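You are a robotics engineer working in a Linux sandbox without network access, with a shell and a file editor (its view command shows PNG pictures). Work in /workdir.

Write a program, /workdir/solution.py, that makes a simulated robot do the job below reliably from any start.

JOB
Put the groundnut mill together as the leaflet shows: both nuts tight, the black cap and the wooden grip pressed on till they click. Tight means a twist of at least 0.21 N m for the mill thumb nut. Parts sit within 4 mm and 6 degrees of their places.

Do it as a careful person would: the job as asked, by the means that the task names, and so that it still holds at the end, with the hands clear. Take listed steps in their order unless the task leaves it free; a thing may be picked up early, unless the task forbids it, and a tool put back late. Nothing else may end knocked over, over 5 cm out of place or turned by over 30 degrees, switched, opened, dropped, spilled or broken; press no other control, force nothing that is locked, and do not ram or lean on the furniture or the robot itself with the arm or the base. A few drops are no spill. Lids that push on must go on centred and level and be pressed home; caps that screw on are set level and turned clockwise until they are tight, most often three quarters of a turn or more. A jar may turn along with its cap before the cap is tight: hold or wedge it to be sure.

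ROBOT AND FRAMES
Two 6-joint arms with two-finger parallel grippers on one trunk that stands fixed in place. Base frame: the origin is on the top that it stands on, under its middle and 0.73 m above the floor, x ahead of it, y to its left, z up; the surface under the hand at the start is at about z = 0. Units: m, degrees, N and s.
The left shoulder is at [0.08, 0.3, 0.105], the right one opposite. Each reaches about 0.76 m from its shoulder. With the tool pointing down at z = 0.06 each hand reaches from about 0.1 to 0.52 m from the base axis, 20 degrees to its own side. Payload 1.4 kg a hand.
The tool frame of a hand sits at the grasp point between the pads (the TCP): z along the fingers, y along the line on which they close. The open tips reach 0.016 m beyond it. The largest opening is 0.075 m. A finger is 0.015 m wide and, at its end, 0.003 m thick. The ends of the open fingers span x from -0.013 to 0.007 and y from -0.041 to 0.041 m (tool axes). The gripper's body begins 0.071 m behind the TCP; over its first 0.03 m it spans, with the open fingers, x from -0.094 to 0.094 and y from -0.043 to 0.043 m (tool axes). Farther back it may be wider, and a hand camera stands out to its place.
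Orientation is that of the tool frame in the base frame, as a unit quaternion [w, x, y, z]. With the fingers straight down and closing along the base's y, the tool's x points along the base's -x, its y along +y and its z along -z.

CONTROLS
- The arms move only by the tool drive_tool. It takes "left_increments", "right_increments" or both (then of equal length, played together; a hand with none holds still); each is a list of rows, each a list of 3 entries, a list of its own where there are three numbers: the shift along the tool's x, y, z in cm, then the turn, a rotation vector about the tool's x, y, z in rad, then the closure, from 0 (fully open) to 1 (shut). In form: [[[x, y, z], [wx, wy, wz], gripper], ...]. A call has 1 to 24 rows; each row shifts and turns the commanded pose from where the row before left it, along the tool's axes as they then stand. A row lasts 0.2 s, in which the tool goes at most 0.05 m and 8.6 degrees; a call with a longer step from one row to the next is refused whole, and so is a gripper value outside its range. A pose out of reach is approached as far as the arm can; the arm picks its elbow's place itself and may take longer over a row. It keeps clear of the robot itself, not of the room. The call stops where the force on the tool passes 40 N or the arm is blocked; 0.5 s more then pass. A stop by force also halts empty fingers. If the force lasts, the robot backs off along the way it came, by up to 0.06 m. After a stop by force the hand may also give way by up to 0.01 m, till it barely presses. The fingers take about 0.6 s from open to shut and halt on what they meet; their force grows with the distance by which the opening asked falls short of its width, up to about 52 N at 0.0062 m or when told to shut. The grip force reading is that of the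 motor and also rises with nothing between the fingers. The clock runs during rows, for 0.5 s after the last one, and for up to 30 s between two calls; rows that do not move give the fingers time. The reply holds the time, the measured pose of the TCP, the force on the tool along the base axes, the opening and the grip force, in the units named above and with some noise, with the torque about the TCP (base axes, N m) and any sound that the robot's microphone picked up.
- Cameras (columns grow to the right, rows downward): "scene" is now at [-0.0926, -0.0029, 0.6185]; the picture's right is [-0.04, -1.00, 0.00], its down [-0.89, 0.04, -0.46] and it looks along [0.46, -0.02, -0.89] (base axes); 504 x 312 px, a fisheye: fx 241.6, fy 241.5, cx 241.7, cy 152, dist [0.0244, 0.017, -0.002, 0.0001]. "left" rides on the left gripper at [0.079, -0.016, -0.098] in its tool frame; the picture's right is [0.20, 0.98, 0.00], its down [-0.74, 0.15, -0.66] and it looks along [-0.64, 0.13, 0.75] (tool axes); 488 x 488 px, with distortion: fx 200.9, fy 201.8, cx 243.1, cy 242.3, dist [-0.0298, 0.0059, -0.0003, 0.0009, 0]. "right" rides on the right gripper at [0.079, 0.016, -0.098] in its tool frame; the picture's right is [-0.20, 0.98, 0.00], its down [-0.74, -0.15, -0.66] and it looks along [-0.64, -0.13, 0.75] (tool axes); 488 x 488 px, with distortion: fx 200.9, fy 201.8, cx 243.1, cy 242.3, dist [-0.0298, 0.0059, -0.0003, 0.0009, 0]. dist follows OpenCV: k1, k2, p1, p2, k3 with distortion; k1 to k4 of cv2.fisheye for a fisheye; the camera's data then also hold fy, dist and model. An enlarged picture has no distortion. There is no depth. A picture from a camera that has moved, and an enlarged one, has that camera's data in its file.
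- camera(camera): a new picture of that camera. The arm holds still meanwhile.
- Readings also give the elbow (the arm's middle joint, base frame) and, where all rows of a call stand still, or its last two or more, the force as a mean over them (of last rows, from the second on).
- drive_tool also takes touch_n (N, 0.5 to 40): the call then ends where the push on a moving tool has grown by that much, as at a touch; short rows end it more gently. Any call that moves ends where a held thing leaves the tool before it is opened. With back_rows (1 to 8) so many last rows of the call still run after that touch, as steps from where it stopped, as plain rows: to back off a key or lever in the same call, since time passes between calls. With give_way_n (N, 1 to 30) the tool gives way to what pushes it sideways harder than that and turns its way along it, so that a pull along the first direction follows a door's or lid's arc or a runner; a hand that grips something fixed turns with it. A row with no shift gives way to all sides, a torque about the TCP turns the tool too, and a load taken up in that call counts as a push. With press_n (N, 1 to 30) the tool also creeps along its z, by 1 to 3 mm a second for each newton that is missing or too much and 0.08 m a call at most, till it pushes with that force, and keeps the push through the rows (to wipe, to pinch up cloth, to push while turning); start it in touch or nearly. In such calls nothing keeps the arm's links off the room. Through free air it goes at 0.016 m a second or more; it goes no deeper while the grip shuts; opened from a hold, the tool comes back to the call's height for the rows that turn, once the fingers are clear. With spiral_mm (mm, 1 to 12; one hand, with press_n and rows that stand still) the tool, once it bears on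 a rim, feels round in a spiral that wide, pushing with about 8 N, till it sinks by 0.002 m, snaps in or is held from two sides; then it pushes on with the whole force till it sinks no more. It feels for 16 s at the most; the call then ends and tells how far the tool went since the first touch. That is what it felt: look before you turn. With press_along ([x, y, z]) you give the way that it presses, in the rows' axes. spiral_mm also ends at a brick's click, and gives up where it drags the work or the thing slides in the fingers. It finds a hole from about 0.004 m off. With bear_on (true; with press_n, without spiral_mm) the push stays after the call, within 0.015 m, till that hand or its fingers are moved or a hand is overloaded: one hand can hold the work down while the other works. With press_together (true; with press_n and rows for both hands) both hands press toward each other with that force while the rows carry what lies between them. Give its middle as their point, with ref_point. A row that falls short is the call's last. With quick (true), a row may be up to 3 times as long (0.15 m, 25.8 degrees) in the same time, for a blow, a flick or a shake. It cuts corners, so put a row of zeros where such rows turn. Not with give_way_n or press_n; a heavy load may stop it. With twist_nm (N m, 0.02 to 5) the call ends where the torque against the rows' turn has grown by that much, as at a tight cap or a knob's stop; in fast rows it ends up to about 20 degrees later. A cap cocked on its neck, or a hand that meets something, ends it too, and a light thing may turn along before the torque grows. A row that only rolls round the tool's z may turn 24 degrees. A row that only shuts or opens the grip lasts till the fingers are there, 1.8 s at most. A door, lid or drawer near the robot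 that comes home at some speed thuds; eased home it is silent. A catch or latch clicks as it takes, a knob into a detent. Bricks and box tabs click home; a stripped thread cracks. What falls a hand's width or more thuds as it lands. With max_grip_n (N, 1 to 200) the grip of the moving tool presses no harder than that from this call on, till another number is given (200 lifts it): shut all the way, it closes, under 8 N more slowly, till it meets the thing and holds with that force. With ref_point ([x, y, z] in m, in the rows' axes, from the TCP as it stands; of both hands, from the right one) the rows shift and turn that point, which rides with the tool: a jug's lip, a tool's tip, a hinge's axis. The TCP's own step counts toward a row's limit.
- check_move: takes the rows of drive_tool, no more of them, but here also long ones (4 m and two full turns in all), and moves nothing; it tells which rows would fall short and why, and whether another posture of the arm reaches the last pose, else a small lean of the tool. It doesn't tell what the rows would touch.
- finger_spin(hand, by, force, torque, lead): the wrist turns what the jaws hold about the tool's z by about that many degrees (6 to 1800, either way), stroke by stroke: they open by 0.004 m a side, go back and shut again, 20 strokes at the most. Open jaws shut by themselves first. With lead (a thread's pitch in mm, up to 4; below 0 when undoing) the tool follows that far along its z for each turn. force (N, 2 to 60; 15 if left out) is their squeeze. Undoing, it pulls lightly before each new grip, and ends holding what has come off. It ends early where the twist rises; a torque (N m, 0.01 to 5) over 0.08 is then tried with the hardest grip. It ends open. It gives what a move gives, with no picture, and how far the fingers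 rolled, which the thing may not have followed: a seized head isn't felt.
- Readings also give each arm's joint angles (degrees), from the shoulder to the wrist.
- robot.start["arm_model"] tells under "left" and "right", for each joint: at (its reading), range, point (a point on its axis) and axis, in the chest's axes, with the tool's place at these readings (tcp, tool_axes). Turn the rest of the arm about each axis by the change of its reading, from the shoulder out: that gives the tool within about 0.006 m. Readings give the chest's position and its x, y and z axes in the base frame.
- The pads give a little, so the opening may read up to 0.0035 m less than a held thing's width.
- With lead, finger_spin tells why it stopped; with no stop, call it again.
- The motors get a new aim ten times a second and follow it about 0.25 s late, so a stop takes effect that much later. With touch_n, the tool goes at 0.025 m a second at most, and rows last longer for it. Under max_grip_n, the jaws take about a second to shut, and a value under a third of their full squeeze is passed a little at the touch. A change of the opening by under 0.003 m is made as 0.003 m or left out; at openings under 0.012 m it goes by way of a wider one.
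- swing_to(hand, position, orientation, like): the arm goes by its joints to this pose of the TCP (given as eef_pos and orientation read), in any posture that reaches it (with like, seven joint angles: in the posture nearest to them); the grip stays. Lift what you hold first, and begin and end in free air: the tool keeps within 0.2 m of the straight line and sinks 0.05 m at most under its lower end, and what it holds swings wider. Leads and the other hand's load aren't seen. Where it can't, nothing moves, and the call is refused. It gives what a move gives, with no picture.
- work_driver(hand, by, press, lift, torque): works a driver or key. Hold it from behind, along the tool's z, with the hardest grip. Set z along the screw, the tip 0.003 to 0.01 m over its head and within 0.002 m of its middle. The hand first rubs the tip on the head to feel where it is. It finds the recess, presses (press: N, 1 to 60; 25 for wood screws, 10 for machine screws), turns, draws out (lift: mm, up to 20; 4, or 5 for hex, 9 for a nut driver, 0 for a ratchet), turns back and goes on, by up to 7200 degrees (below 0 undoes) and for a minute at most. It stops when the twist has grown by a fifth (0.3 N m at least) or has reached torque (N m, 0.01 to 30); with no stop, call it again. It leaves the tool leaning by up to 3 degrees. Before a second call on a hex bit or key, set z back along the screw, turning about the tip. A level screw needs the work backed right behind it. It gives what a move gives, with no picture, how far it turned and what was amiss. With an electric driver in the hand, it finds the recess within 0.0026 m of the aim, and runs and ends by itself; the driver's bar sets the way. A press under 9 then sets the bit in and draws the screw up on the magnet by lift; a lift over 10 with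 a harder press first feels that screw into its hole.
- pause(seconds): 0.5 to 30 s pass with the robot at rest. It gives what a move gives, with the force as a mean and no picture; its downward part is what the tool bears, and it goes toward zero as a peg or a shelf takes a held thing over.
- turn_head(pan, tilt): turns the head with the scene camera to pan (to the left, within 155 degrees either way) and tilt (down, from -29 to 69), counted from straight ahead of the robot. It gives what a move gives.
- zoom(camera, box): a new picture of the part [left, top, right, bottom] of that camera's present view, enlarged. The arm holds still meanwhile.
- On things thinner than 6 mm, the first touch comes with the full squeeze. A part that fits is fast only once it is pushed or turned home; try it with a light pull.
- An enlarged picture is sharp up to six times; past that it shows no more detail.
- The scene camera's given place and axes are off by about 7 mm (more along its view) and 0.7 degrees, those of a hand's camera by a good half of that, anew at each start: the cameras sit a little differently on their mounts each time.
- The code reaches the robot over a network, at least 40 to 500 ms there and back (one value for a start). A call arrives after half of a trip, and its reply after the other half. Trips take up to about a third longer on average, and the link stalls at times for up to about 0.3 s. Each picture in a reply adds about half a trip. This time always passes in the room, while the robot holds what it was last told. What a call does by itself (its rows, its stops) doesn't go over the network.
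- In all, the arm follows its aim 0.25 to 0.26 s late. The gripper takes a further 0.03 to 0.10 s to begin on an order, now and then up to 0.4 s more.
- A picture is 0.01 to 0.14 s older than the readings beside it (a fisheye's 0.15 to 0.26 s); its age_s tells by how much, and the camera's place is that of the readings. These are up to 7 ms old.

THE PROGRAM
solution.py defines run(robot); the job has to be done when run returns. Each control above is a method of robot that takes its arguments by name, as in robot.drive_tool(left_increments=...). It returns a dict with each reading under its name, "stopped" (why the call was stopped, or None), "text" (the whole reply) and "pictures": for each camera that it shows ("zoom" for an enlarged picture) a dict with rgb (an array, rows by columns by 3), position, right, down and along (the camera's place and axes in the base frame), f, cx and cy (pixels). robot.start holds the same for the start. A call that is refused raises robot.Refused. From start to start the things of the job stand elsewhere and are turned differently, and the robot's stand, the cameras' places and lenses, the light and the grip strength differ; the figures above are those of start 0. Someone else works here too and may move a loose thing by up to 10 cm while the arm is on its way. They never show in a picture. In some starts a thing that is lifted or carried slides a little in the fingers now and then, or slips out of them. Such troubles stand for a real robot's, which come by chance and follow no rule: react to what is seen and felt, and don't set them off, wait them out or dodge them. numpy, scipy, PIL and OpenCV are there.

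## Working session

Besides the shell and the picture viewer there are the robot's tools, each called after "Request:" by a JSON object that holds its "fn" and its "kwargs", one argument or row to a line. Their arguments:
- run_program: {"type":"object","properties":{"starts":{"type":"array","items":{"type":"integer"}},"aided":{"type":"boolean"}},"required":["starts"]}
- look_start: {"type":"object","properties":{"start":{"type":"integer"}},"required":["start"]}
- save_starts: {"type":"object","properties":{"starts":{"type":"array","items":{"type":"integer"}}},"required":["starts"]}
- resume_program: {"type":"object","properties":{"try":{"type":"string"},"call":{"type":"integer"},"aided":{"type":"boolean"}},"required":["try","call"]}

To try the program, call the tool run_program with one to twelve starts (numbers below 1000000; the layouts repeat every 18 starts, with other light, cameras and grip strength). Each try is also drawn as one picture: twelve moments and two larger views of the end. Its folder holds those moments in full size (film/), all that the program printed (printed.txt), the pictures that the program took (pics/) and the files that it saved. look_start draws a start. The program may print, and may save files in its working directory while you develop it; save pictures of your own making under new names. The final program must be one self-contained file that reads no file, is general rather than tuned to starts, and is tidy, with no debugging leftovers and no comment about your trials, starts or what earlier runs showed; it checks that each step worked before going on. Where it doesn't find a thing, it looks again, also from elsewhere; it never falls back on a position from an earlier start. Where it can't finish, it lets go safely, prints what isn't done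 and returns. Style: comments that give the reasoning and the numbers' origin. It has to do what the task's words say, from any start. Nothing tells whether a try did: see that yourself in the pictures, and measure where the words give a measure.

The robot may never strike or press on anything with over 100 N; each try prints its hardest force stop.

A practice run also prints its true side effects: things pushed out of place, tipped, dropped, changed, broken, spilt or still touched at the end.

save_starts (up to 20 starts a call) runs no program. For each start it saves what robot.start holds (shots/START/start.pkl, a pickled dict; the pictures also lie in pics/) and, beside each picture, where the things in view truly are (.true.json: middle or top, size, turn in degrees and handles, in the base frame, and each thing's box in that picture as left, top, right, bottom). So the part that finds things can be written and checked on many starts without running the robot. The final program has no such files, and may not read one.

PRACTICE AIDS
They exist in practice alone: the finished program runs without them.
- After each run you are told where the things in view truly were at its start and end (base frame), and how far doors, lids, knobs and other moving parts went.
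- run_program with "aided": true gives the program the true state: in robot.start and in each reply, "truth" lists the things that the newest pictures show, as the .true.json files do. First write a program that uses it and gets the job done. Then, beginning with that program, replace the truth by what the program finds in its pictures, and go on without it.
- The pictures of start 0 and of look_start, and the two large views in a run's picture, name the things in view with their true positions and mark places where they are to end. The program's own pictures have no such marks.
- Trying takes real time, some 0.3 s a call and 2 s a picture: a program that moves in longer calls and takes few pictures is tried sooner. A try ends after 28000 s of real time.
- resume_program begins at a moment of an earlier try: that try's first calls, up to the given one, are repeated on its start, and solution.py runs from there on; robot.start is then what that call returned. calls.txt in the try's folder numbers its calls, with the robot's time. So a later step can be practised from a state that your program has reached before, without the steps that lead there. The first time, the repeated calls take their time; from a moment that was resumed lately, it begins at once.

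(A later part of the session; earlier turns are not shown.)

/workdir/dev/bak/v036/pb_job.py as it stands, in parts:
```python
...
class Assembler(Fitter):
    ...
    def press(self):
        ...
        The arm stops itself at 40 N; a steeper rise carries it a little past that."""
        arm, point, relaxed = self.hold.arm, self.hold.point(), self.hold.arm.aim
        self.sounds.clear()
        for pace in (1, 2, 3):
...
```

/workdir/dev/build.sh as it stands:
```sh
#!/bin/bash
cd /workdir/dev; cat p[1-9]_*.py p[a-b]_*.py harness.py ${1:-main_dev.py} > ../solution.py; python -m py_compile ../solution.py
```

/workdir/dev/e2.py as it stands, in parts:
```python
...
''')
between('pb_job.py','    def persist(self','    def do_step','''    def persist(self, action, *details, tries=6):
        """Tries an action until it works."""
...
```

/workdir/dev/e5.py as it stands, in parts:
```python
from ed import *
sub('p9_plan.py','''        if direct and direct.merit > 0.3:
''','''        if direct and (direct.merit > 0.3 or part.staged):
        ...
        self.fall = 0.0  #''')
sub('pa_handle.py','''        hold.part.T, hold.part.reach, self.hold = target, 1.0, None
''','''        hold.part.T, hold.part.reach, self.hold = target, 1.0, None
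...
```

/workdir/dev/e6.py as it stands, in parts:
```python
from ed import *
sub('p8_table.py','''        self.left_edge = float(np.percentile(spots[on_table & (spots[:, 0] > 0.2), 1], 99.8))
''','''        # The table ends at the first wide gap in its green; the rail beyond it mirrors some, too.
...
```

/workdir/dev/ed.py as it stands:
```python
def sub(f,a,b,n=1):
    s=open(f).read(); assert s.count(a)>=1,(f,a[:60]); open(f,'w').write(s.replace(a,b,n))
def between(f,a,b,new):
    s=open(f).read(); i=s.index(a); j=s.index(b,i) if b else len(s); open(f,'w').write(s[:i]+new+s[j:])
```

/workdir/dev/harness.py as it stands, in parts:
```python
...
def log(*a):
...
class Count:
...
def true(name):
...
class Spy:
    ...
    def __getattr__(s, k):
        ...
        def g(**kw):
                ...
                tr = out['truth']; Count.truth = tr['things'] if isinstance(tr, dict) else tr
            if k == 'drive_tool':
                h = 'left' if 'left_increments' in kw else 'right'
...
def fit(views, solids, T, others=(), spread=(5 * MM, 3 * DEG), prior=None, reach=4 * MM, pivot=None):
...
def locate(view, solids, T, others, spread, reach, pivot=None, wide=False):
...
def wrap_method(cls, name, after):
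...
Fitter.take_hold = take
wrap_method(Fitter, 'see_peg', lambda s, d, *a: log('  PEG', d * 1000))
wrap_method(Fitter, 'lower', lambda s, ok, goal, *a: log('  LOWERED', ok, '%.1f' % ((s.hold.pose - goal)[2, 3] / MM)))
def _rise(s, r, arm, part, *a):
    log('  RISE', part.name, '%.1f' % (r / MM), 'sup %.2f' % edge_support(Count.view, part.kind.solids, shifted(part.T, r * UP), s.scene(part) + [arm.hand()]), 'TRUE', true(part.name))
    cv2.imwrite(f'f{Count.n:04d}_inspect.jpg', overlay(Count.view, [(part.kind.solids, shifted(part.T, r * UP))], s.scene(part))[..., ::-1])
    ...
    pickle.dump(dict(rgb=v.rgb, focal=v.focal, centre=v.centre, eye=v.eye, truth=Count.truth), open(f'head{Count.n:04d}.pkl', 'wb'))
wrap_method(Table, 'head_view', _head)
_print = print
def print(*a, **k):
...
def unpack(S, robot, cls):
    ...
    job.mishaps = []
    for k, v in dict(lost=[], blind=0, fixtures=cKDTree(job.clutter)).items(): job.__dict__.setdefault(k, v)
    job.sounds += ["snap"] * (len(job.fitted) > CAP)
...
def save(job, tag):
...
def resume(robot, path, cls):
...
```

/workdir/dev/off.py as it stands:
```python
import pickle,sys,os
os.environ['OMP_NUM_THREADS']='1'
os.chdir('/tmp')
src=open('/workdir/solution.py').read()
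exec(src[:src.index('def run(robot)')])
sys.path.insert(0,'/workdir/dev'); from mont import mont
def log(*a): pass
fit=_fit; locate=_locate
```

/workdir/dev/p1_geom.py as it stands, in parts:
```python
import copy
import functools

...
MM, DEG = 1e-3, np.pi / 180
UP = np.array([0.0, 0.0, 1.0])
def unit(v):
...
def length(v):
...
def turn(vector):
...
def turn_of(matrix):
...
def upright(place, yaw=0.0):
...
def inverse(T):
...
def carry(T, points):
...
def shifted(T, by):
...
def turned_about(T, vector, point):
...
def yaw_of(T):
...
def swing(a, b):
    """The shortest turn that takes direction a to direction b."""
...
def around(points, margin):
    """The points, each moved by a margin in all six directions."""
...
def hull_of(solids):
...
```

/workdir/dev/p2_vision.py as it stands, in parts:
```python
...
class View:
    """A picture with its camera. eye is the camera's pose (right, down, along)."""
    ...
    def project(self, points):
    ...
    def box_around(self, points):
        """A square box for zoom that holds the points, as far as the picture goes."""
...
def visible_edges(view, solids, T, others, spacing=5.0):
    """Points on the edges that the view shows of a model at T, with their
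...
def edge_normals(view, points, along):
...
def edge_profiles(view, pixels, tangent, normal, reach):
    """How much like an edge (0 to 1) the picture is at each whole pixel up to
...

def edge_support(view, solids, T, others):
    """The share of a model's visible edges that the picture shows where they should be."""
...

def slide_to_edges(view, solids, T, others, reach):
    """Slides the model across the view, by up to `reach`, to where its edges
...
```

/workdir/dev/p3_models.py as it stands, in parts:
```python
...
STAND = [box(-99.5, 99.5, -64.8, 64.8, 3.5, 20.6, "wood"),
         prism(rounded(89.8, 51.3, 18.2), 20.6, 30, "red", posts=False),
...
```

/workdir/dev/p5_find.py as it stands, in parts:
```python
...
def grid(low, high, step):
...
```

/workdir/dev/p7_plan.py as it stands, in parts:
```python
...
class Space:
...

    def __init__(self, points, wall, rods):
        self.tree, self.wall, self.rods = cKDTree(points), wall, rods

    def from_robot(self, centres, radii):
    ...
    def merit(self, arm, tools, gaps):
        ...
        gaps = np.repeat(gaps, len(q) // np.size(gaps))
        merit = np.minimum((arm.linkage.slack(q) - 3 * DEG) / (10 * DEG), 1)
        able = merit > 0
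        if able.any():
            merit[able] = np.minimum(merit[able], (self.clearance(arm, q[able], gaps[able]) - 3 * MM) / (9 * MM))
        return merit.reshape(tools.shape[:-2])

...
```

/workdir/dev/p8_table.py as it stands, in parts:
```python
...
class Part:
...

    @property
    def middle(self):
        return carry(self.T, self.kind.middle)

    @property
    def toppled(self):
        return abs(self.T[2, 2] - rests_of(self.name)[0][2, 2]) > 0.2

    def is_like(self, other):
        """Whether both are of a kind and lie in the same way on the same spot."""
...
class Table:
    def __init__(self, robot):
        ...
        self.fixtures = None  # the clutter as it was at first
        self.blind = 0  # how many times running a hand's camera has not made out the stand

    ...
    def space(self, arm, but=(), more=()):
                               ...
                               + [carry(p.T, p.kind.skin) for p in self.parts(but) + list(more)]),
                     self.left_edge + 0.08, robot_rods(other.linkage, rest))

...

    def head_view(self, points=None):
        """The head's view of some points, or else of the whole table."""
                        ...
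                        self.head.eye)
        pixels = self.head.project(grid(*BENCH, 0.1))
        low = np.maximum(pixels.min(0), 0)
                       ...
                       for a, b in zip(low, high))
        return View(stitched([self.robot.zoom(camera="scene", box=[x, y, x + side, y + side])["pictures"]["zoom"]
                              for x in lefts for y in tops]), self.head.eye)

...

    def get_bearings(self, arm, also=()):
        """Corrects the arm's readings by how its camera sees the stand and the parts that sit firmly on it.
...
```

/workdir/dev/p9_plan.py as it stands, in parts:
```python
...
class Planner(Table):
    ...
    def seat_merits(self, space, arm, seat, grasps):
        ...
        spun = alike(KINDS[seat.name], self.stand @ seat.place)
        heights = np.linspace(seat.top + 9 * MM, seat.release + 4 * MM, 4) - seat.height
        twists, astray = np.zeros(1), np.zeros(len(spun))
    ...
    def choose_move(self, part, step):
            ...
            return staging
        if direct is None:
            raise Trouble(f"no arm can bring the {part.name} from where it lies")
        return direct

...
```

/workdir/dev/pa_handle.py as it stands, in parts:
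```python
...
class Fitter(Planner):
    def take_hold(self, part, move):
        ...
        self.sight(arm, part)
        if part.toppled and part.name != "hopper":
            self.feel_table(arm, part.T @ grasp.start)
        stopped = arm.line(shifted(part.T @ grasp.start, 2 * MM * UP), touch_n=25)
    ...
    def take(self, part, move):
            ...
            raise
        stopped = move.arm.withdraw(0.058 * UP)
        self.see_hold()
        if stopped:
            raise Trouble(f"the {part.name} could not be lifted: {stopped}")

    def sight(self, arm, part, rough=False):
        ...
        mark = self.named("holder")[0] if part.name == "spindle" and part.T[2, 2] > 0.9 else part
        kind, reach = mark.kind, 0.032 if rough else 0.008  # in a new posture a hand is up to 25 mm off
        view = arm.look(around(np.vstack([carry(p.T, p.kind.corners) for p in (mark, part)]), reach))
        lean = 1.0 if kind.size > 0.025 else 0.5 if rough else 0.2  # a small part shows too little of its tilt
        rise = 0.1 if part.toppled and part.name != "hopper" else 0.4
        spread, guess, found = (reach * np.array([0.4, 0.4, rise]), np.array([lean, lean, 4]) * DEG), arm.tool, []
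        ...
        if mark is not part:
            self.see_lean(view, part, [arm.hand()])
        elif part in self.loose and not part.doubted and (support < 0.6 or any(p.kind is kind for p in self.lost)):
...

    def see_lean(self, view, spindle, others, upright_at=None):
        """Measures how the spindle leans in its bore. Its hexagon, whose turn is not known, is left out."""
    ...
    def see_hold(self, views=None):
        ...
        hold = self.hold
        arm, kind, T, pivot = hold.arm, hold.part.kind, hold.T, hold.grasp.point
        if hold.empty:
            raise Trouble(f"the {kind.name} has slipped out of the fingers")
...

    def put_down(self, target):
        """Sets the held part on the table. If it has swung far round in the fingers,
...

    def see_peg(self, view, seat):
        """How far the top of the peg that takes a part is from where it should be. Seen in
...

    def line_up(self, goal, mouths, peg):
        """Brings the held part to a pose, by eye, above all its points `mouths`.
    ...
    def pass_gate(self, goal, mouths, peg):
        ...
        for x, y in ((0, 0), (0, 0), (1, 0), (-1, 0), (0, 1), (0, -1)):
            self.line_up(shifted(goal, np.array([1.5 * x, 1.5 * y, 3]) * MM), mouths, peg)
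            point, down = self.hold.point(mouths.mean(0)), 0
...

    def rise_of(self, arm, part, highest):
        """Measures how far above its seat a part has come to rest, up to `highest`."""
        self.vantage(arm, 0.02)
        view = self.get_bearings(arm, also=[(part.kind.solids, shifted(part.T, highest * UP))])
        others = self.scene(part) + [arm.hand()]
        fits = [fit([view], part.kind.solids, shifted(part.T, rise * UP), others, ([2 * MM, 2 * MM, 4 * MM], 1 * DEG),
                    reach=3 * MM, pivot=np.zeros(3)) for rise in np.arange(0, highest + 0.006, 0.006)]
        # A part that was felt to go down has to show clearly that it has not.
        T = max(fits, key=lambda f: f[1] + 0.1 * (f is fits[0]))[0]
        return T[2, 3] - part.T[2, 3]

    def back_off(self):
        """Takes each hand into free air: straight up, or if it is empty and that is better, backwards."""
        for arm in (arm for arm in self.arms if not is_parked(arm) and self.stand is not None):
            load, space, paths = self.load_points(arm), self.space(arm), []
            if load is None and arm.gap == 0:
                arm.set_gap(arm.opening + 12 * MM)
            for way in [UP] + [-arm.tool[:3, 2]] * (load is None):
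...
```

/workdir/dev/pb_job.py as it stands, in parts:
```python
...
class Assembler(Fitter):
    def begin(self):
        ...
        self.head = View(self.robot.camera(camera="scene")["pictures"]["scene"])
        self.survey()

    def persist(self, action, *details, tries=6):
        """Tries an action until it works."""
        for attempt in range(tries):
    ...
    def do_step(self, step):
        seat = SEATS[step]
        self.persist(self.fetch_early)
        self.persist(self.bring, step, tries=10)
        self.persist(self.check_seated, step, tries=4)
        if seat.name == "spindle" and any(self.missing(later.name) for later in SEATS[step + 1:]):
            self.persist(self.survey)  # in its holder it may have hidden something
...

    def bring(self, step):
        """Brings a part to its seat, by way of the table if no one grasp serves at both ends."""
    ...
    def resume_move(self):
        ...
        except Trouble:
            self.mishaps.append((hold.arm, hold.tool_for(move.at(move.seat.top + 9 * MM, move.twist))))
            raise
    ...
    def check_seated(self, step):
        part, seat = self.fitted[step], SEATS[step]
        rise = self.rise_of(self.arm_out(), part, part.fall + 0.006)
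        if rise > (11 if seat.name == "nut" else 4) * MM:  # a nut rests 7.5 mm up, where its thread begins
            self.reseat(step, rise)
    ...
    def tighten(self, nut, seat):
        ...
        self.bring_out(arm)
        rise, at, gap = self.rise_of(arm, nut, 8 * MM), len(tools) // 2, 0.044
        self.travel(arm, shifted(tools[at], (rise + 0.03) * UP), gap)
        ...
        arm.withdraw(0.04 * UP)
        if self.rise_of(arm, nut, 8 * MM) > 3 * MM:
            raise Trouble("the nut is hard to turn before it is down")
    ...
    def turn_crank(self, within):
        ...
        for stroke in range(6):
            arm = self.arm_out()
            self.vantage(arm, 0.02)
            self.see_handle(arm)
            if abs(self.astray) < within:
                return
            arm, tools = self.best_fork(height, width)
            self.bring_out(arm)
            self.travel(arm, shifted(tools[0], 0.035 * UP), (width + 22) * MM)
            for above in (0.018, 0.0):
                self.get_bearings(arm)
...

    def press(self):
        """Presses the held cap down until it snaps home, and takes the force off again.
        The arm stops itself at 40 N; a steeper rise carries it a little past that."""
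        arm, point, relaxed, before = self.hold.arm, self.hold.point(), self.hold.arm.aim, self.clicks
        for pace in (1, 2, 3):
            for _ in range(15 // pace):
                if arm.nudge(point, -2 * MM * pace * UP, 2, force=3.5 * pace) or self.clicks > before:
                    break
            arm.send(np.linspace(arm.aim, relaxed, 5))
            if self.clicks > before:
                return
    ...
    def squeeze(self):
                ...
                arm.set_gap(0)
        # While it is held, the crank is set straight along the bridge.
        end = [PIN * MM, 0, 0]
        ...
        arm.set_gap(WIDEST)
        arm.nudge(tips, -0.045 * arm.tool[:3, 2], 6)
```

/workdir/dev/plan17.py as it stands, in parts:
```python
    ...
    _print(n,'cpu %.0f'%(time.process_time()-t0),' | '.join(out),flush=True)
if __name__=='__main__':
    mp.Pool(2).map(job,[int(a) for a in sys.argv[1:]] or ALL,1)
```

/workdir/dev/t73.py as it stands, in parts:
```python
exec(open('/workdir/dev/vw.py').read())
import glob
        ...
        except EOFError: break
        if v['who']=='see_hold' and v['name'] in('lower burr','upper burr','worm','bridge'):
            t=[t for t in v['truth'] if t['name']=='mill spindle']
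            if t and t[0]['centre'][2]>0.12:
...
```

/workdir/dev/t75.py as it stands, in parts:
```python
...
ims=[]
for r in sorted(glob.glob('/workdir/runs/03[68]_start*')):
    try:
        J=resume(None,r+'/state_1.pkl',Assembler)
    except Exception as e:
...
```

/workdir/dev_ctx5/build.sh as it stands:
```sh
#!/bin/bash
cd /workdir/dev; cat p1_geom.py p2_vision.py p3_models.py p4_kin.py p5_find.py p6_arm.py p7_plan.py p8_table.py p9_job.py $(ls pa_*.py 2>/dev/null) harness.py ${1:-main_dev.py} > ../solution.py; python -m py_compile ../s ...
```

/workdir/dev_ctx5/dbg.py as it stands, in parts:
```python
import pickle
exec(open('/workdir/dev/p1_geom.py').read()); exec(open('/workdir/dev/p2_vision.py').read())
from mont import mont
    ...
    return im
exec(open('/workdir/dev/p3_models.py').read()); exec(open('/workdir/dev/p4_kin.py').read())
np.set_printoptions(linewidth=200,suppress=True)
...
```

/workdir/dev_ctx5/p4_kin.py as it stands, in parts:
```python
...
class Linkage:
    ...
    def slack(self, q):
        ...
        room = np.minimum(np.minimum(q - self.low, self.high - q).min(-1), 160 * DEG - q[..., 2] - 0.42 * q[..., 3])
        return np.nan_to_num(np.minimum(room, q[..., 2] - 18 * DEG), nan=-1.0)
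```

```bash
cd /workdir/dev; cat > t77.py <<'E'
exec(open('/workdir/dev/vw.py').read())
import glob
def headview(r,n):
    d=pickle.load(open(f'{r}/head{n:04d}.pkl','rb')); E=d['eye']
    return View(dict(rgb=d['rgb'],f=d['focal'][0],fy=d['focal'][1],cx=d['centre'][0],cy=d['centre'][1],right=E[:3,0],down=E[:3,1],along=E[:3,2],position=E[:3,3]))
def ev(view,solids,T,others):
    p,a=visible_edges(view,solids,T,others)
    if len(p)<5: return 0
    return float((edge_profiles(view,*edge_normals(view,p,a),2)[0].max(1)-0.3).sum())
if __name__=='__main__':
  for r in sorted(glob.glob('/workdir/runs/03[68]_start*')):
    S=pickle.load(open(r+'/state_1.pkl','rb'))['d']['stand']
    seen=set()
    for d in load(r.split('/')[-1]):
        if d['who']!='see_hold' or d['name']!='spindle' or d['n'] in seen: continue
        seen.add(d['n'])
        if len(seen)>3: break
        v=mk(d); O=oth(d); tool=S@inverse([X for n,X in d['others'] if n=='stand'][0]); views=[v]
        if os.path.exists(f"{r}/head{d['n']:04d}.pkl"):
            h=headview(r,d['n']); h.eye=inverse(tool)@h.eye; views.append(h)
        tz=[t['centre'][2] for t in d['truth'] if t['name']=='mill spindle']
        T=d['T']; sl=np.arange(-12,48,3)
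        E=np.array([[ev(w,KINDS['spindle'].solids,T@pose((0,0,-s*MM)),O) for s in sl] for w in views]); E-=E[:,4:5]
        _print(r[-12:],d['n'],'true slide %s'%np.round([(carry(tool@T,[0,0,.0935])[2]-z)*1000 for z in tz]),'best',sl[E.sum(0).argmax()],'gain %.0f'%E.sum(0).max(), np.round(E).astype(int).tolist() if E.sum(0).max()>3 else '')
E
python t77.py
```

```text
/036_start10 56 true slide [1.] best 0 gain 0 
/036_start10 59 true slide [0.] best 0 gain 0 
/036_start10 62 true slide [1.] best 0 gain 0 
/036_start14 55 true slide [1.] best 0 gain 0 
/036_start14 58 true slide [1.] best 0 gain 0 
/036_start14 63 true slide [0.] best 0 gain 0 
/036_start15 56 true slide [1.] best 9 gain 2 
/036_start15 59 true slide [-0.] best 0 gain 0 
/036_start15 65 true slide [0.] best 0 gain 0 
/036_start16 72 true slide [1.] best 0 gain 0 
/036_start16 75 true slide [-0.] best 0 gain 0 
/036_start16 81 true slide [-0.] best 0 gain 0 
s/036_start2 67 true slide [1.] best -6 gain 0 
s/036_start2 70 true slide [0.] best 0 gain 0 
s/036_start2 76 true slide [-0.] best 3 gain 1 
s/036_start3 52 true slide [1.] best 0 gain 0 
s/036_start3 55 true slide [1.] best 0 gain 0 
s/036_start3 60 true slide [-0.] best 0 gain 0 
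s/036_start4 67 true slide [0.] best 0 gain 0 
s/036_start4 70 true slide [-0.] best 0 gain 0 
s/036_start4 76 true slide [1.] best 0 gain 0 
s/036_start8 86 true slide [2.] best 0 gain 0 
s/036_start8 89 true slide [1.] best 15 gain 0 
s/036_start8 95 true slide [0.] best 0 gain 0 
/038_start18 58 true slide [0.] best 0 gain 0 
/038_start18 61 true slide [-0.] best 0 gain 0 
/038_start18 66 true slide [-0.] best 0 gain 0 
/038_start19 58 true slide [0.] best 0 gain 0 
/038_start19 61 true slide [-0.] best 0 gain 0 
/038_start19 64 true slide [0.] best 0 gain 0 
/038_start24 55 true slide [1.] best 0 gain 0 
/038_start24 58 true slide [0.] best 0 gain 0 
/038_start24 64 true slide [1.] best 0 gain 0 
/038_start25 68 true slide [35.] best 36 gain 11 [[0, 0, 0, -1, 0, 2, 4, 3, 3, 2, 0, -1, 1, -1, -1, 3, 11, 0, -4, -6]]
/038_start25 71 true slide [33.] best 33 gain 26 [[-5, -3, -3, -3, 0, -3, -1, 1, 2, 3, 5, 5, 4, 3, 1, 9, 3, 0, -2, 4], [-4, -5, -2, -1, 0, 2, 5, 7, 5, 8, 9, 11, 12, 10, 12, 16, 15, 12, 11, 12]]
/038_start25 77 true slide [32.] best 33 gain 16 [[-3, -2, -3, 0, 0, 0, 2, -1, 1, 2, 4, 2, 3, 2, 2, 9, -2, -2, -2, -3], [-1, -2, -1, -1, 0, 1, 2, 4, 4, 4, 4, 6, 5, 7, 7, 7, 7, 7, 7, 8]]
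/038_start27 59 true slide [0.] best 0 gain 0 
/038_start27 62 true slide [-0.] best 0 gain 0 
/038_start27 68 true slide [-1.] best 0 gain 0 
/038_start29 62 true slide [1.] best 0 gain 0 
/038_start29 65 true slide [-0.] best 0 gain 0 
/038_start29 71 true slide [1.] best 0 gain 0 
/038_start30 59 true slide [1.] best 0 gain 0 
/038_start30 62 true slide [-0.] best 15 gain 0 
/038_start30 68 true slide [-0.] best 0 gain 0 
/038_start31 66 true slide [1.] best 0 gain 0 
/038_start31 69 true slide [-1.] best 0 gain 0 
/038_start31 75 true slide [-0.] best 0 gain 0 
/038_start32 51 true slide [1.] best 0 gain 0 
/038_start32 54 true slide [0.] best 0 gain 0 
/038_start32 60 true slide [1.] best 0 gain 0 
/038_start35 58 true slide [1.] best 0 gain 0 
```

```bash
cd /workdir/dev; grep -n "edge_support" *.py | grep -v '^t[0-9]\|^s[0-9]'; cat > e7.py <<'E'
from ed import *
# B
sub('p4_kin.py','np.minimum(room, q[..., 2] - 18 * DEG)','np.minimum(room, (q[..., 2] - 14 * DEG) / 2)')
sub('p9_plan.py','np.linspace(seat.top + 9 * MM, seat.release + 4 * MM, 4)','np.linspace(seat.top + 12 * MM, seat.release + 4 * MM, 4)')
sub('pb_job.py','move.at(move.seat.top + 9 * MM, move.twist)','move.at(move.seat.top + 12 * MM, move.twist)')
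# evidence
between('p2_vision.py','def edge_support(','def slide_to_edges(','''def edge_strengths(view, solids, T, others):
    """For each point on a model's visible edges, how well the picture shows an edge there (0 to 1)."""
    points, along = visible_edges(view, solids, T, others)
    if len(points) < 5:
        return np.zeros(1)
    return edge_profiles(view, *edge_normals(view, points, along), 2)[0].max(1)


''')
sub('harness.py','edge_support(Count.view, part.kind.solids, shifted(part.T, r * UP), s.scene(part) + [arm.hand()])','edge_strengths(Count.view, part.kind.solids, shifted(part.T, r * UP), s.scene(part) + [arm.hand()]).mean()')
# E
sub('p8_table.py','''    def is_like(self, other):''','''    @property
    def is_low(self):
        """Whether it is a small part that has fallen over."""
        return self.toppled and self.T[2, 2] < 0.9 and self.name != "hopper"

    def is_like(self, other):''')
sub('pa_handle.py','''        if part.toppled and part.name != "hopper":
''','''        if part.is_low:
''')
sub('pa_handle.py','0.1 if part.toppled and part.name != "hopper" else 0.4','0.1 if part.is_low else 0.4')
# F
sub('pa_handle.py','''        kind, reach = mark.kind, 0.032''','''        if part in self.fitted:  # the mill tells the hand's tilt far better than one small part
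            self.get_bearings(arm)
        kind, reach = mark.kind, 0.032''')
# head views
between('p8_table.py','    def head_view(','        pixels = self.head.project(grid(','''    def head_zoom(self, box):
        reply = self.robot.zoom(camera="scene", box=box)
        self.arms[0].listen(reply)
        return reply["pictures"]["zoom"]

    def second_eye(self, arm):
        """The head's view of the mill and the held part, set right by the stand. It tells
        what a hand's camera shows worst: how far things are along its line of sight."""
        points = [carry(self.stand, hull_of(STAND[2:])), carry(self.stand, [[0, 0, 0.26]])]
        view = View(self.head_zoom(self.head.box_around(np.vstack(points))), self.head.eye)
        T, support = locate(view, STAND, self.stand, self.scene()[1:] + self.load() + [arm.hand()],
                            (1.5 * MM, 0.1 * DEG), 6 * MM)
        if support > 0.35:
            view.eye = self.stand @ inverse(T) @ view.eye
        return view

    def head_view(self):
        """The head's view of the whole table."""
''')
sub('p8_table.py','''        return View(stitched([self.robot.zoom(camera="scene", box=[x, y, x + side, y + side])["pictures"]["zoom"]
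                              for x in lefts for y in tops]), self.head.eye)''','''        return View(stitched([self.head_zoom([x, y, x + side, y + side]) for x in lefts for y in tops]), self.head.eye)''')
# H: frame
sub('p8_table.py','''    def get_bearings(self, arm, also=()):''','''    def centre_frame(self):
        """The head camera's given place is some 10 mm off, and so is all that it has seen. What both
        arms find when they get their bearings is that error; it matters close to the robot itself."""
        for arm in self.arms:
            self.bring_out(arm)
        by = pose(-np.mean([arm.drift for arm in self.arms], 0) * [1, 1, 0])
        self.stand, self.head.eye, self.clutter = by @ self.stand, by @ self.head.eye, carry(by, self.clutter)
        self.fixtures, self.left_edge = cKDTree(self.clutter), self.left_edge + by[1, 3]
        for part in self.loose:
            part.T = by @ part.T
        for arm in self.arms:
            arm.sightings = [(q, by @ T, errors) for q, T, errors in arm.sightings]
            arm.at_mill = by @ arm.at_mill[0], arm.at_mill[1]
            arm.is_at(*arm.at_mill)

    def get_bearings(self, arm, also=()):''')
E
python e7.py; sed -n '/def around/,/^$/p' p*.py | head; grep -n "def slide_to_edges" -B12 p2_vision.py | head -30
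```

```text
harness.py:83:    log('  RISE', part.name, '%.1f' % (r / MM), 'sup %.2f' % edge_support(Count.view, part.kind.solids, shifted(part.T, r * UP), s.scene(part) + [arm.hand()]), 'TRUE', true(part.name))
p2_vision.py:144:def edge_support(view, solids, T, others):
p5_find.py:128:        support = (support + edge_support(view, kind.bore, T, known)) / 2
def around(points, margin):
    """The points, each moved by a margin in all six directions."""
    return np.vstack([points + margin * way for way in np.vstack([np.eye(3), -np.eye(3)])])

140-        T = shifted(turned_about(T, step[3:], centre), step[:3])
141-    return T, support, np.linalg.inv(H)
142-
143-
144-def edge_strengths(view, solids, T, others):
145-    """For each point on a model's visible edges, how well the picture shows an edge there (0 to 1)."""
146-    points, along = visible_edges(view, solids, T, others)
147-    if len(points) < 5:
148-        return np.zeros(1)
149-    return edge_profiles(view, *edge_normals(view, points, along), 2)[0].max(1)
150-
151-
152:def slide_to_edges(view, solids, T, others, reach):
```

```bash
cd /workdir/dev; head -30 p1_geom.py; cat > e8.py <<'E'
from ed import *
sub('p5_find.py','edge_support(view, kind.bore, T, known))','edge_strengths(view, kind.bore, T, known).mean())')
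between('p8_table.py','''        for arm in self.arms:
            self.bring_out(arm)
        by = pose''','''        self.stand, self.head.eye, self.clutter = by''','''        for arm in self.arms:
            with contextlib.suppress(Trouble):
                self.bring_out(arm)
        sighted = [arm for arm in self.arms if arm.at_mill]
        by = pose(-sum(arm.drift / len(sighted) for arm in sighted) * np.array([1, 1, 0]))
''')
sub('p8_table.py','''        for arm in self.arms:
            arm.sightings = [(q, by''','''        for arm in sighted:
            arm.sightings = [(q, by''')
sub('p1_geom.py','import copy\n','import contextlib\nimport copy\n')
sub('pb_job.py','''        self.survey()

    def persist''','''        self.survey()
        self.centre_frame()

    def persist''')
# A, C
sub('pa_handle.py','''        stopped = move.arm.withdraw(0.058 * UP)
        self.see_hold()
        if stopped:
            raise Trouble(f"the {part.name} could not be lifted: {stopped}")
''','''        short = 0.058
        for _ in range(3):  # it is lifted on by as much as it has slid down in the fingers
            stopped = move.arm.withdraw(short * UP)
            self.see_hold()
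            if stopped:
                raise Trouble(f"the {part.name} could not be lifted: {stopped}")
            short = move.source[2, 3] + 0.058 - self.hold.pose[2, 3]
            if short < 0.012 or part.name != "spindle":
                return
''')
between('pa_handle.py','    def see_lean(','    def put_down(','''    def see_lean(self, views, spindle, others, upright_at=None):
        """Measures how the spindle leans in its bore, in the mill by up to 3 degrees.
        Its hexagon, whose turn is not known, is left out."""
        others, mouth = others + self.scene(spindle) + [(spindle.kind.solids[2:], spindle.T)], np.array([0, 0, 0.015])
        starts = [spindle.T]
        if upright_at is not None:
            starts += [turned_about(upright_at, np.multiply(by, DEG), carry(upright_at, mouth))
                       for by in ((1.7, 0, 0), (-1.7, 0, 0), (0, 1.7, 0), (0, -1.7, 0))]
        spread = 0.3 * MM, [(0.8 + 0.7 * (len(views) > 1)) * DEG] * 2 + [1e-3]
        spindle.T = max((fit(views, spindle.kind.solids[:2], start, others, spread, upright_at, 3 * MM, mouth)
                         for start in starts), key=lambda f: f[1])[0]

    def see_hold(self, views=None):
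        """Measures how the part sits in the fingers."""
        hold = self.hold
        arm, kind, T, pivot = hold.arm, hold.part.kind, hold.T, hold.grasp.point
        if hold.empty:
            raise Trouble(f"the {kind.name} has slipped out of the fingers")
        views = [copy.copy(view) for view in views or [arm.look(around(carry(hold.pose, kind.corners), 6 * MM))]]
        for view in views:  # all this goes on in the tool's axes
            view.eye = inverse(arm.tool) @ view.eye
        others = [(solids, inverse(arm.tool) @ T) for solids, T in [arm.hand()] + self.scene()]
        if kind.name == "spindle":
            T = self.see_slide(views, others)
        spread = (np.array([1.5, 0.7, 1.5]) * MM, np.array([2, 3, 2]) * DEG)
        seen, support, _ = fit(views, kind.solids, T, others, spread, hold.gripped, 2.5 * MM, pivot)
        if support < 0.45:  # it has slid between the pads or, unless its peg holds it upright, turned on them
            turns = [(0, a, 0) for a in (0, -6, 6, -12, 12, -20, 20, -30, 30)]
            turns += [a * T[:3, :3] @ unit(np.cross(pivot, UP)) for a in (-16, -8, 8, 16) if kind.name == "hopper"]
            starts = sorted((slide_to_edges(views[0], kind.solids, turned_about(T, np.multiply(by, DEG), hold.point(pivot)),
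                                            others, 0.012) for by in turns[:1 if hold.threaded else None]),
                            key=lambda start: -start[1])
            spread = (np.array([8, 1, 8]) * MM, spread[1] if hold.threaded else np.array([5, 20, 5]) * DEG)
            best = support + 0.08
            for start, _ in starts[:3]:
                other, match, _ = fit(views, kind.solids, start, others, spread, T, 3 * MM, pivot)
                # Its weight and its peg shift it up or down; a fit that has gone far sideways has gone astray.
                aside = length((arm.tool[:3, :3] @ (carry(other, pivot) - carry(T, pivot)))[:2])
                worth = match - 0.02 * max(aside / MM - 4, 0)
                if worth > best:
                    seen, support, best = other, match, worth
        if not kind.period:  # a round part's spin does not show
            seen = pose(seen[:3, 3], turn(swing(T[:3, 2], seen[:3, 2])) @ T[:3, :3])
        hold.T, slid = seen, inverse(hold.gripped) @ seen
        if support > 0.45 and (length(carry(slid, pivot) - pivot) > 2.5 * MM or length(turn_of(slid)) > 5 * DEG):
            hold.gripped = seen

    def see_slide(self, views, others):
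        """The spindle's flanks look the same however far it has slid, so its edges are counted
        for each slide. The true one stands out by 10 points or more, a chance one by 2."""
        hold = self.hold
        slides = [pose((0, 0, -by * MM)) for by in (0, *range(-12, 60, 2))]
        counts = [sum(np.sum(edge_strengths(view, hold.part.kind.solids, hold.T @ slide, others) - 0.3) for view in views)
                  for slide in slides]
        slide = slides[np.argmax(counts)]
        if max(counts) > counts[0] + 6:
            hold.T, hold.gripped = hold.T @ slide, hold.gripped @ slide
            hold.grasp = copy.copy(hold.grasp)
            hold.grasp.point = carry(inverse(slide), hold.grasp.point)
        return hold.T

''')
sub('pa_handle.py','''        arm, kind, T, pivot = hold.arm, hold.part.kind, hold.T, hold.grasp.point
        if hold.empty:''','''        arm, kind = hold.arm, hold.part.kind
        if hold.empty:''')
sub('pa_handle.py','''            T = self.see_slide(views, others)
''','''            self.see_slide(views, others)
        T, pivot = hold.T, hold.grasp.point
''')
sub('pa_handle.py','''hold.grasp.point)
        return hold.T
''','''hold.grasp.point)
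''')
sub('pa_handle.py','self.see_lean(view, part, [arm.hand()])','self.see_lean([view], part, [arm.hand()])')
between('pa_handle.py','    def see_peg(','    def line_up(','''    def see_peg(self, views, seat):
        """How far the top of the peg that takes a part is from where it should be. Seen in
        the same pictures as the part, it makes up for what the bearings are off as well."""
        others = [self.hold.arm.hand()] + self.load()
        if seat.name == "nut":
            stud = STAND[6 if seat.place[0, 3] > 0 else 4]
            others += [([s for s in STAND if s is not stud], self.stand)] + self.scene()[1:]
            return (fit(views, [stud], self.stand, others, (np.array([1.5, 1.5, 0.7]) * MM, 1e-3))[0] - self.stand)[:3, 3]
        if seat.name == "grip":
            crank, pin = self.fitted[CRANK], [PIN * MM, 0, 0.041]
            crank.T = max((fit(views, crank.kind.solids, start, self.scene(crank) + others,
                               (0.8 * MM, np.array([1, 1, 4]) * DEG), self.stand @ DROOPING, pivot=np.zeros(3))
                           for start in (crank.T, self.stand @ DROOPING)), key=lambda f: f[1])[0]
            return carry(crank.T, pin) - carry(self.stand @ SEATS[CRANK].place, pin)
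        spindle = self.fitted[SPINDLE]
        self.see_lean(views, spindle, others, upright(self.stand[:3, 3] + SEATS[SPINDLE].height * UP, yaw_of(spindle.T)))
        return carry(spindle.T, [0, 0, 0.187]) - self.stand[:3, 3] - TIP * MM * UP

    def observe(self, seat=None):
        """Tells where the held part is over the stand, or over the peg of a seat. Returns its pose."""
        arm = self.hold.arm
        views = [self.get_bearings(arm)]
        if seat or self.hold.part.name == "spindle":  # its tip hangs far below the pads
            views.append(self.second_eye(arm))
        self.see_hold(views)
        if seat:
            arm.is_at(shifted(arm.tool, -self.see_peg(views, seat)))
        return self.hold.pose

''')
sub('pa_handle.py','np.array([1.5 * x, 1.5 * y, 3])','np.array([2.5 * x, 2.5 * y, 3])')
# D
between('pa_handle.py','    def rise_of(','    def back_off(','''    def rise_of(self, arm, part, highest):
        """Measures how far above its seat a part has come to rest, up to `highest`. Returns None if it is
        not there: a part that is has a support of 0.35 or more, and the bare mill gives about 0.2."""
        self.vantage(arm, 0.02)
        view = self.get_bearings(arm, also=[(part.kind.solids, shifted(part.T, highest * UP))])
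        others = self.scene(part) + [arm.hand()]
        for look in range(2):
            fits = [fit([view], part.kind.solids, shifted(part.T, rise * UP), others, ([2 * MM, 2 * MM, 4 * MM], 1 * DEG),
                        reach=3 * MM, pivot=np.zeros(3)) for rise in np.arange(0, highest + 0.006, 0.006)]
            # A part that was felt to go down has to show clearly that it has not.
            T, support, _ = max(fits, key=lambda f: f[1] + 0.1 * (f is fits[0]))
            if support > 0.29:
                return T[2, 3] - part.T[2, 3]
            view = self.second_eye(arm)
        return None

''')
sub('pb_job.py','''        self.persist(self.bring, step, tries=10)
        self.persist(self.check_seated, step, tries=4)
''','''        self.persist(self.put_on, step, tries=14)
''')
sub('pb_job.py','''    def bring(self, step):''','''    def put_on(self, step):
        self.bring(step)
        self.check_seated(step)

    def bring(self, step):''')
sub('pb_job.py','''        rise = self.rise_of(self.arm_out(), part, part.fall + 0.006)
''','''        arm = self.arm_out()
        if step == GRIP:  # it may have turned the crank
            self.vantage(arm, 0.02)
            self.see_handle(arm)
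        rise = self.rise_of(arm, part, part.fall + 0.006)
        if rise is None:
            self.forget(self.fitted.pop())
            raise Trouble(f"the {seat.name} is not on the mill")
''')
sub('pb_job.py','self.rise_of(arm, nut, 8 * MM), len(tools) // 2','self.rise_of(arm, nut, 8 * MM) or 0.0, len(tools) // 2')
sub('pb_job.py','if self.rise_of(arm, nut, 8 * MM) > 3 * MM:','if (self.rise_of(arm, nut, 8 * MM) or 0.0) > 3 * MM:')
# G
between('pb_job.py','''    @property
    def clicks(''','    def press(','''    @property
    def cap_is_home(self):
        """It snaps as it goes on, and pops if it comes off."""
        return [sound for sound in self.sounds if sound in ("snap", "pop")][-1:] == ["snap"]

    def secure(self, step):
        """Sees to it that the cap has clicked, and in the last step that the grip has too."""
        if step == GRIP and "grip" not in self.sounds:
            self.squeeze()
        for attempt in range(3):
            if step == GRIP:
                self.turn_crank(2 * DEG)  # 3 mm at the grip
            if self.cap_is_home:
                return
            self.reseat(CAP)
        raise Trouble("the cap does not click")

''')
sub('pb_job.py','''        arm, point, relaxed, before = self.hold.arm, self.hold.point(), self.hold.arm.aim, self.clicks
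''','''        arm, point, relaxed = self.hold.arm, self.hold.point(), self.hold.arm.aim
''')
sub('pb_job.py','force=3.5 * pace) or self.clicks > before:','force=3.5 * pace) or self.cap_is_home:')
sub('pb_job.py','            if self.clicks > before:','            if self.cap_is_home:')
sub('pb_job.py','''        # While it is held, the crank''','''        # The first snap was the cap's. The last is the grip's, even if it came as that was put on.
        for later in [i for i, sound in enumerate(self.sounds) if sound == "snap"][1:][-1:]:
            self.sounds[later] = "grip"
        # While it is held, the crank''')
sub('pb_job.py','''        arm.nudge(tips, -0.045 * arm.tool[:3, 2], 6)
''','''        arm.nudge(tips, -0.045 * arm.tool[:3, 2], 6)
        if "grip" not in self.sounds:
            raise Trouble("the grip does not click")
''')
# daring
sub('p7_plan.py','''    def __init__(self, points, wall, rods):
        self.tree, self.wall, self.rods = cKDTree(points), wall, rods
''','''    def __init__(self, points, wall, rods, daring):
        self.tree, self.wall, self.rods, self.daring = cKDTree(points), wall, rods, daring
''')
sub('p7_plan.py','''        merit = np.minimum((arm.linkage.slack(q) - 3 * DEG) / (10 * DEG), 1)
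        able = merit > 0
        if able.any():
            merit[able] = np.minimum(merit[able], (self.clearance(arm, q[able], gaps[able]) - 3 * MM) / (9 * MM))
        return merit.reshape(tools.shape[:-2])''','''        merit = np.minimum((arm.linkage.slack(q) - 3 * DEG) / (10 * DEG), 1)
        able = merit > -self.daring
        if able.any():
            merit[able] = np.minimum(merit[able], (self.clearance(arm, q[able], gaps[able]) - 3 * MM) / (9 * MM))
        return merit.reshape(tools.shape[:-2]) + self.daring''')
sub('p8_table.py','robot_rods(other.linkage, rest))','robot_rods(other.linkage, rest), self.daring)')
sub('p8_table.py','''        self.blind = 0  #''','''        self.daring = 0.0  # added to every merit while nothing can be planned with the usual margins
        self.blind = 0  #''')
sub('p9_plan.py','''        if direct is None:
            raise Trouble''','''        if direct is None:
            self.daring = min(self.daring + 0.15, 0.3)
            raise Trouble''')
sub('pb_job.py','''        seat = SEATS[step]
        self.persist(self.fetch_early)''','''        seat, self.daring = SEATS[step], 0.0
        self.persist(self.fetch_early)''')
# harness
sub('harness.py',"dict(lost=[], blind=0,","dict(lost=[], blind=0, daring=0.0,")
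sub('harness.py',"""    log('  RISE', part.name, '%.1f' % (r / MM),""","""    if r is None: return log('  RISE', part.name, 'ABSENT', 'TRUE', true(part.name))
    log('  RISE', part.name, '%.1f' % (r / MM),""")
sub('harness.py',"wrap_method(Table, 'head_view', _head)","wrap_method(Table, 'head_view', _head); wrap_method(Table, 'second_eye', _head)\nwrap_method(Table, 'centre_frame', lambda s, o: log('CENTRED', s.stand[:2, 3] * 1000, [a.drift * 1000 for a in s.arms]))")
sub('harness.py',"""            if k == 'drive_tool':""","""            if k == 'zoom' and 'heard' in out['text']: log('   zoom heard', out['text'].partition('heard:')[2].partition('\\n')[0])
            if k == 'drive_tool':""")
sub('harness.py',"lambda s, d, *a: log('  PEG', d * 1000))","lambda s, d, *a: log('  PEG', d * 1000, 'TRUE', true('spindle')))")
E
python e8.py && ./build.sh && python -c "import ast;ast.parse(open('../solution.py').read())"
```

```text
import copy
import functools

import numpy as np
import cv2
from scipy.optimize import least_squares
from scipy.sparse.csgraph import dijkstra
from scipy.spatial import ConvexHull, cKDTree
from scipy.spatial.transform import Rotation

# ----------------------------------------------------------------------------
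# Poses are 4 x 4 matrices. Lengths are metres; MM and DEG make numbers legible.
# ----------------------------------------------------------------------------
MM, DEG = 1e-3, np.pi / 180
UP = np.array([0.0, 0.0, 1.0])


def unit(v):
    v = np.asarray(v, float)
    return v / np.maximum(np.linalg.norm(v, axis=-1, keepdims=True), 1e-12)


def length(v):
    return float(np.linalg.norm(v))


def wrap(angle, period=2 * np.pi):
    return (angle + period / 2) % period - period / 2
```

```bash
cd /workdir/dev; cat > main_x.py <<'E'
def run(robot):
    robot = Spy(robot)
    try:
        job = resume(robot, '/workdir/runs/038_start30/state_4.pkl', Assembler)
        for step in range(len(job.fitted), 8):
            job.do_step(step); save(job, step + 1)
        print('DONE')
    except Exception:
        log(traceback.format_exc()); print('FAILED at', len(job.fitted))
E
./build.sh main_x.py; grep "#### saved" /workdir/runs/038_start{30,29,25}/log.txt | cut -c15-
```

```text
038_start30/log.txt:[43] #### saved 1 cpu 23
038_start30/log.txt:[91] #### saved 2 cpu 32
038_start30/log.txt:[126] #### saved 3 cpu 37
038_start30/log.txt:[157] #### saved 4 cpu 47
038_start30/log.txt:[384] #### saved 5 cpu 83
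038_start30/log.txt:[421] #### saved 6 cpu 92
038_start30/log.txt:[467] #### saved 7 cpu 104
038_start30/log.txt:[608] #### saved 8 cpu 126
038_start30/log.txt:[746] #### saved 9 cpu 141
038_start30/log.txt:[866] #### saved 10 cpu 173
038_start30/log.txt:[896] #### saved 11 cpu 181
038_start30/log.txt:[932] #### saved 12 cpu 185
038_start30/log.txt:[1036] #### saved 13 cpu 219
038_start29/log.txt:[45] #### saved 1 cpu 30
038_start29/log.txt:[85] #### saved 2 cpu 39
038_start29/log.txt:[122] #### saved 3 cpu 46
038_start29/log.txt:[158] #### saved 4 cpu 53
038_start29/log.txt:[224] #### saved 5 cpu 78
038_start29/log.txt:[258] #### saved 6 cpu 86
038_start29/log.txt:[319] #### saved 7 cpu 99
038_start29/log.txt:[418] #### saved 8 cpu 115
038_start29/log.txt:[515] #### saved 9 cpu 131
038_start29/log.txt:[554] #### saved 10 cpu 137
038_start29/log.txt:[589] #### saved 11 cpu 144
038_start29/log.txt:[628] #### saved 12 cpu 151
038_start25/log.txt:[52] #### saved 1 cpu 24
```

Request:
{"fn": "resume_program", "kwargs": {
  "try": "038_start30",
  "call": 157,
  "aided": true
}}

```text
start 30: the program ran to its end; ended at 826 s after 264 calls; force stops 0; side effects: none; picture: runs/039_start30/film.png
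truly, at the start (base frame, m): paste bowl middle [0.477, 0.326, 0.017], turned -121.0 degrees; mill spindle middle [0.528, -0.113, 0.1], turned -87.0 degrees; lower burr middle [0.339, -0.196, 0.008], turned -26.0 degrees; upper burr middle [0.248, -0.164, 0.011], turned -90.0 degrees; feed worm middle [0.322, -0.108, 0.017], turned -17.0 degrees; mill hopper middle [0.219, 0.302, 0.026], turned 168.0 degrees; bridge bar middle [0.229, 0.086, 0.007], turned 141.0 degrees; spacer collar middle [0.49, -0.223, 0.015], turned -56.0 degrees; mill crank middle [0.516, 0.17, 0.021], turned -71.0 degrees; mill thumb nut middle [0.108, 0.029, 0.01], turned -21.0 degrees; mill thumb nut middle [0.613, -0.209, 0.01], turned 25.0 degrees; spindle cap middle [0.416, -0.127, 0.01], turned 133.0 degrees; crank grip middle [0.27, -0.035, 0.014], turned -29.0 degrees; little burner cap middle [0.475, -0.335, 0.008], turned -90.0 degrees; square pan support middle [0.32, -0.385, 0.023], turned -90.0 degrees; burner crown middle [0.475, -0.43, 0.011], turned -90.0 degrees
truly, at the end (base frame, m): paste bowl middle [0.405, 0.071, 0.047], turned -149.0 degrees; mill spindle middle [0.405, 0.07, 0.124], turned -70.0 degrees; lower burr middle [0.405, 0.07, 0.07], turned 4.0 degrees; upper burr middle [0.405, 0.07, 0.088], turned -60.0 degrees; feed worm middle [0.405, 0.07, 0.115], turned 7.0 degrees; mill hopper middle [0.405, 0.07, 0.12], turned 91.0 degrees; bridge bar middle [0.405, 0.07, 0.153], turned 91.0 degrees; spacer collar middle [0.49, -0.223, 0.015], turned -56.0 degrees; mill crank middle [0.516, 0.17, 0.021], turned -71.0 degrees; mill thumb nut middle [0.108, 0.029, 0.01], turned -21.0 degrees; mill thumb nut middle [0.405, 0.142, 0.169], turned 106.0 degrees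; spindle cap middle [0.416, -0.127, 0.01], turned 133.0 degrees; crank grip middle [0.27, -0.035, 0.014], turned -29.0 degrees; mill stand middle [0.405, 0.07, 0.089], turned -90.0 degrees; spindle holder middle [0.528, -0.113, 0.023], turned -87.0 degrees; leaflet middle [0.689, 0.062, 0.133], turned -88.0 degrees
DONE
```

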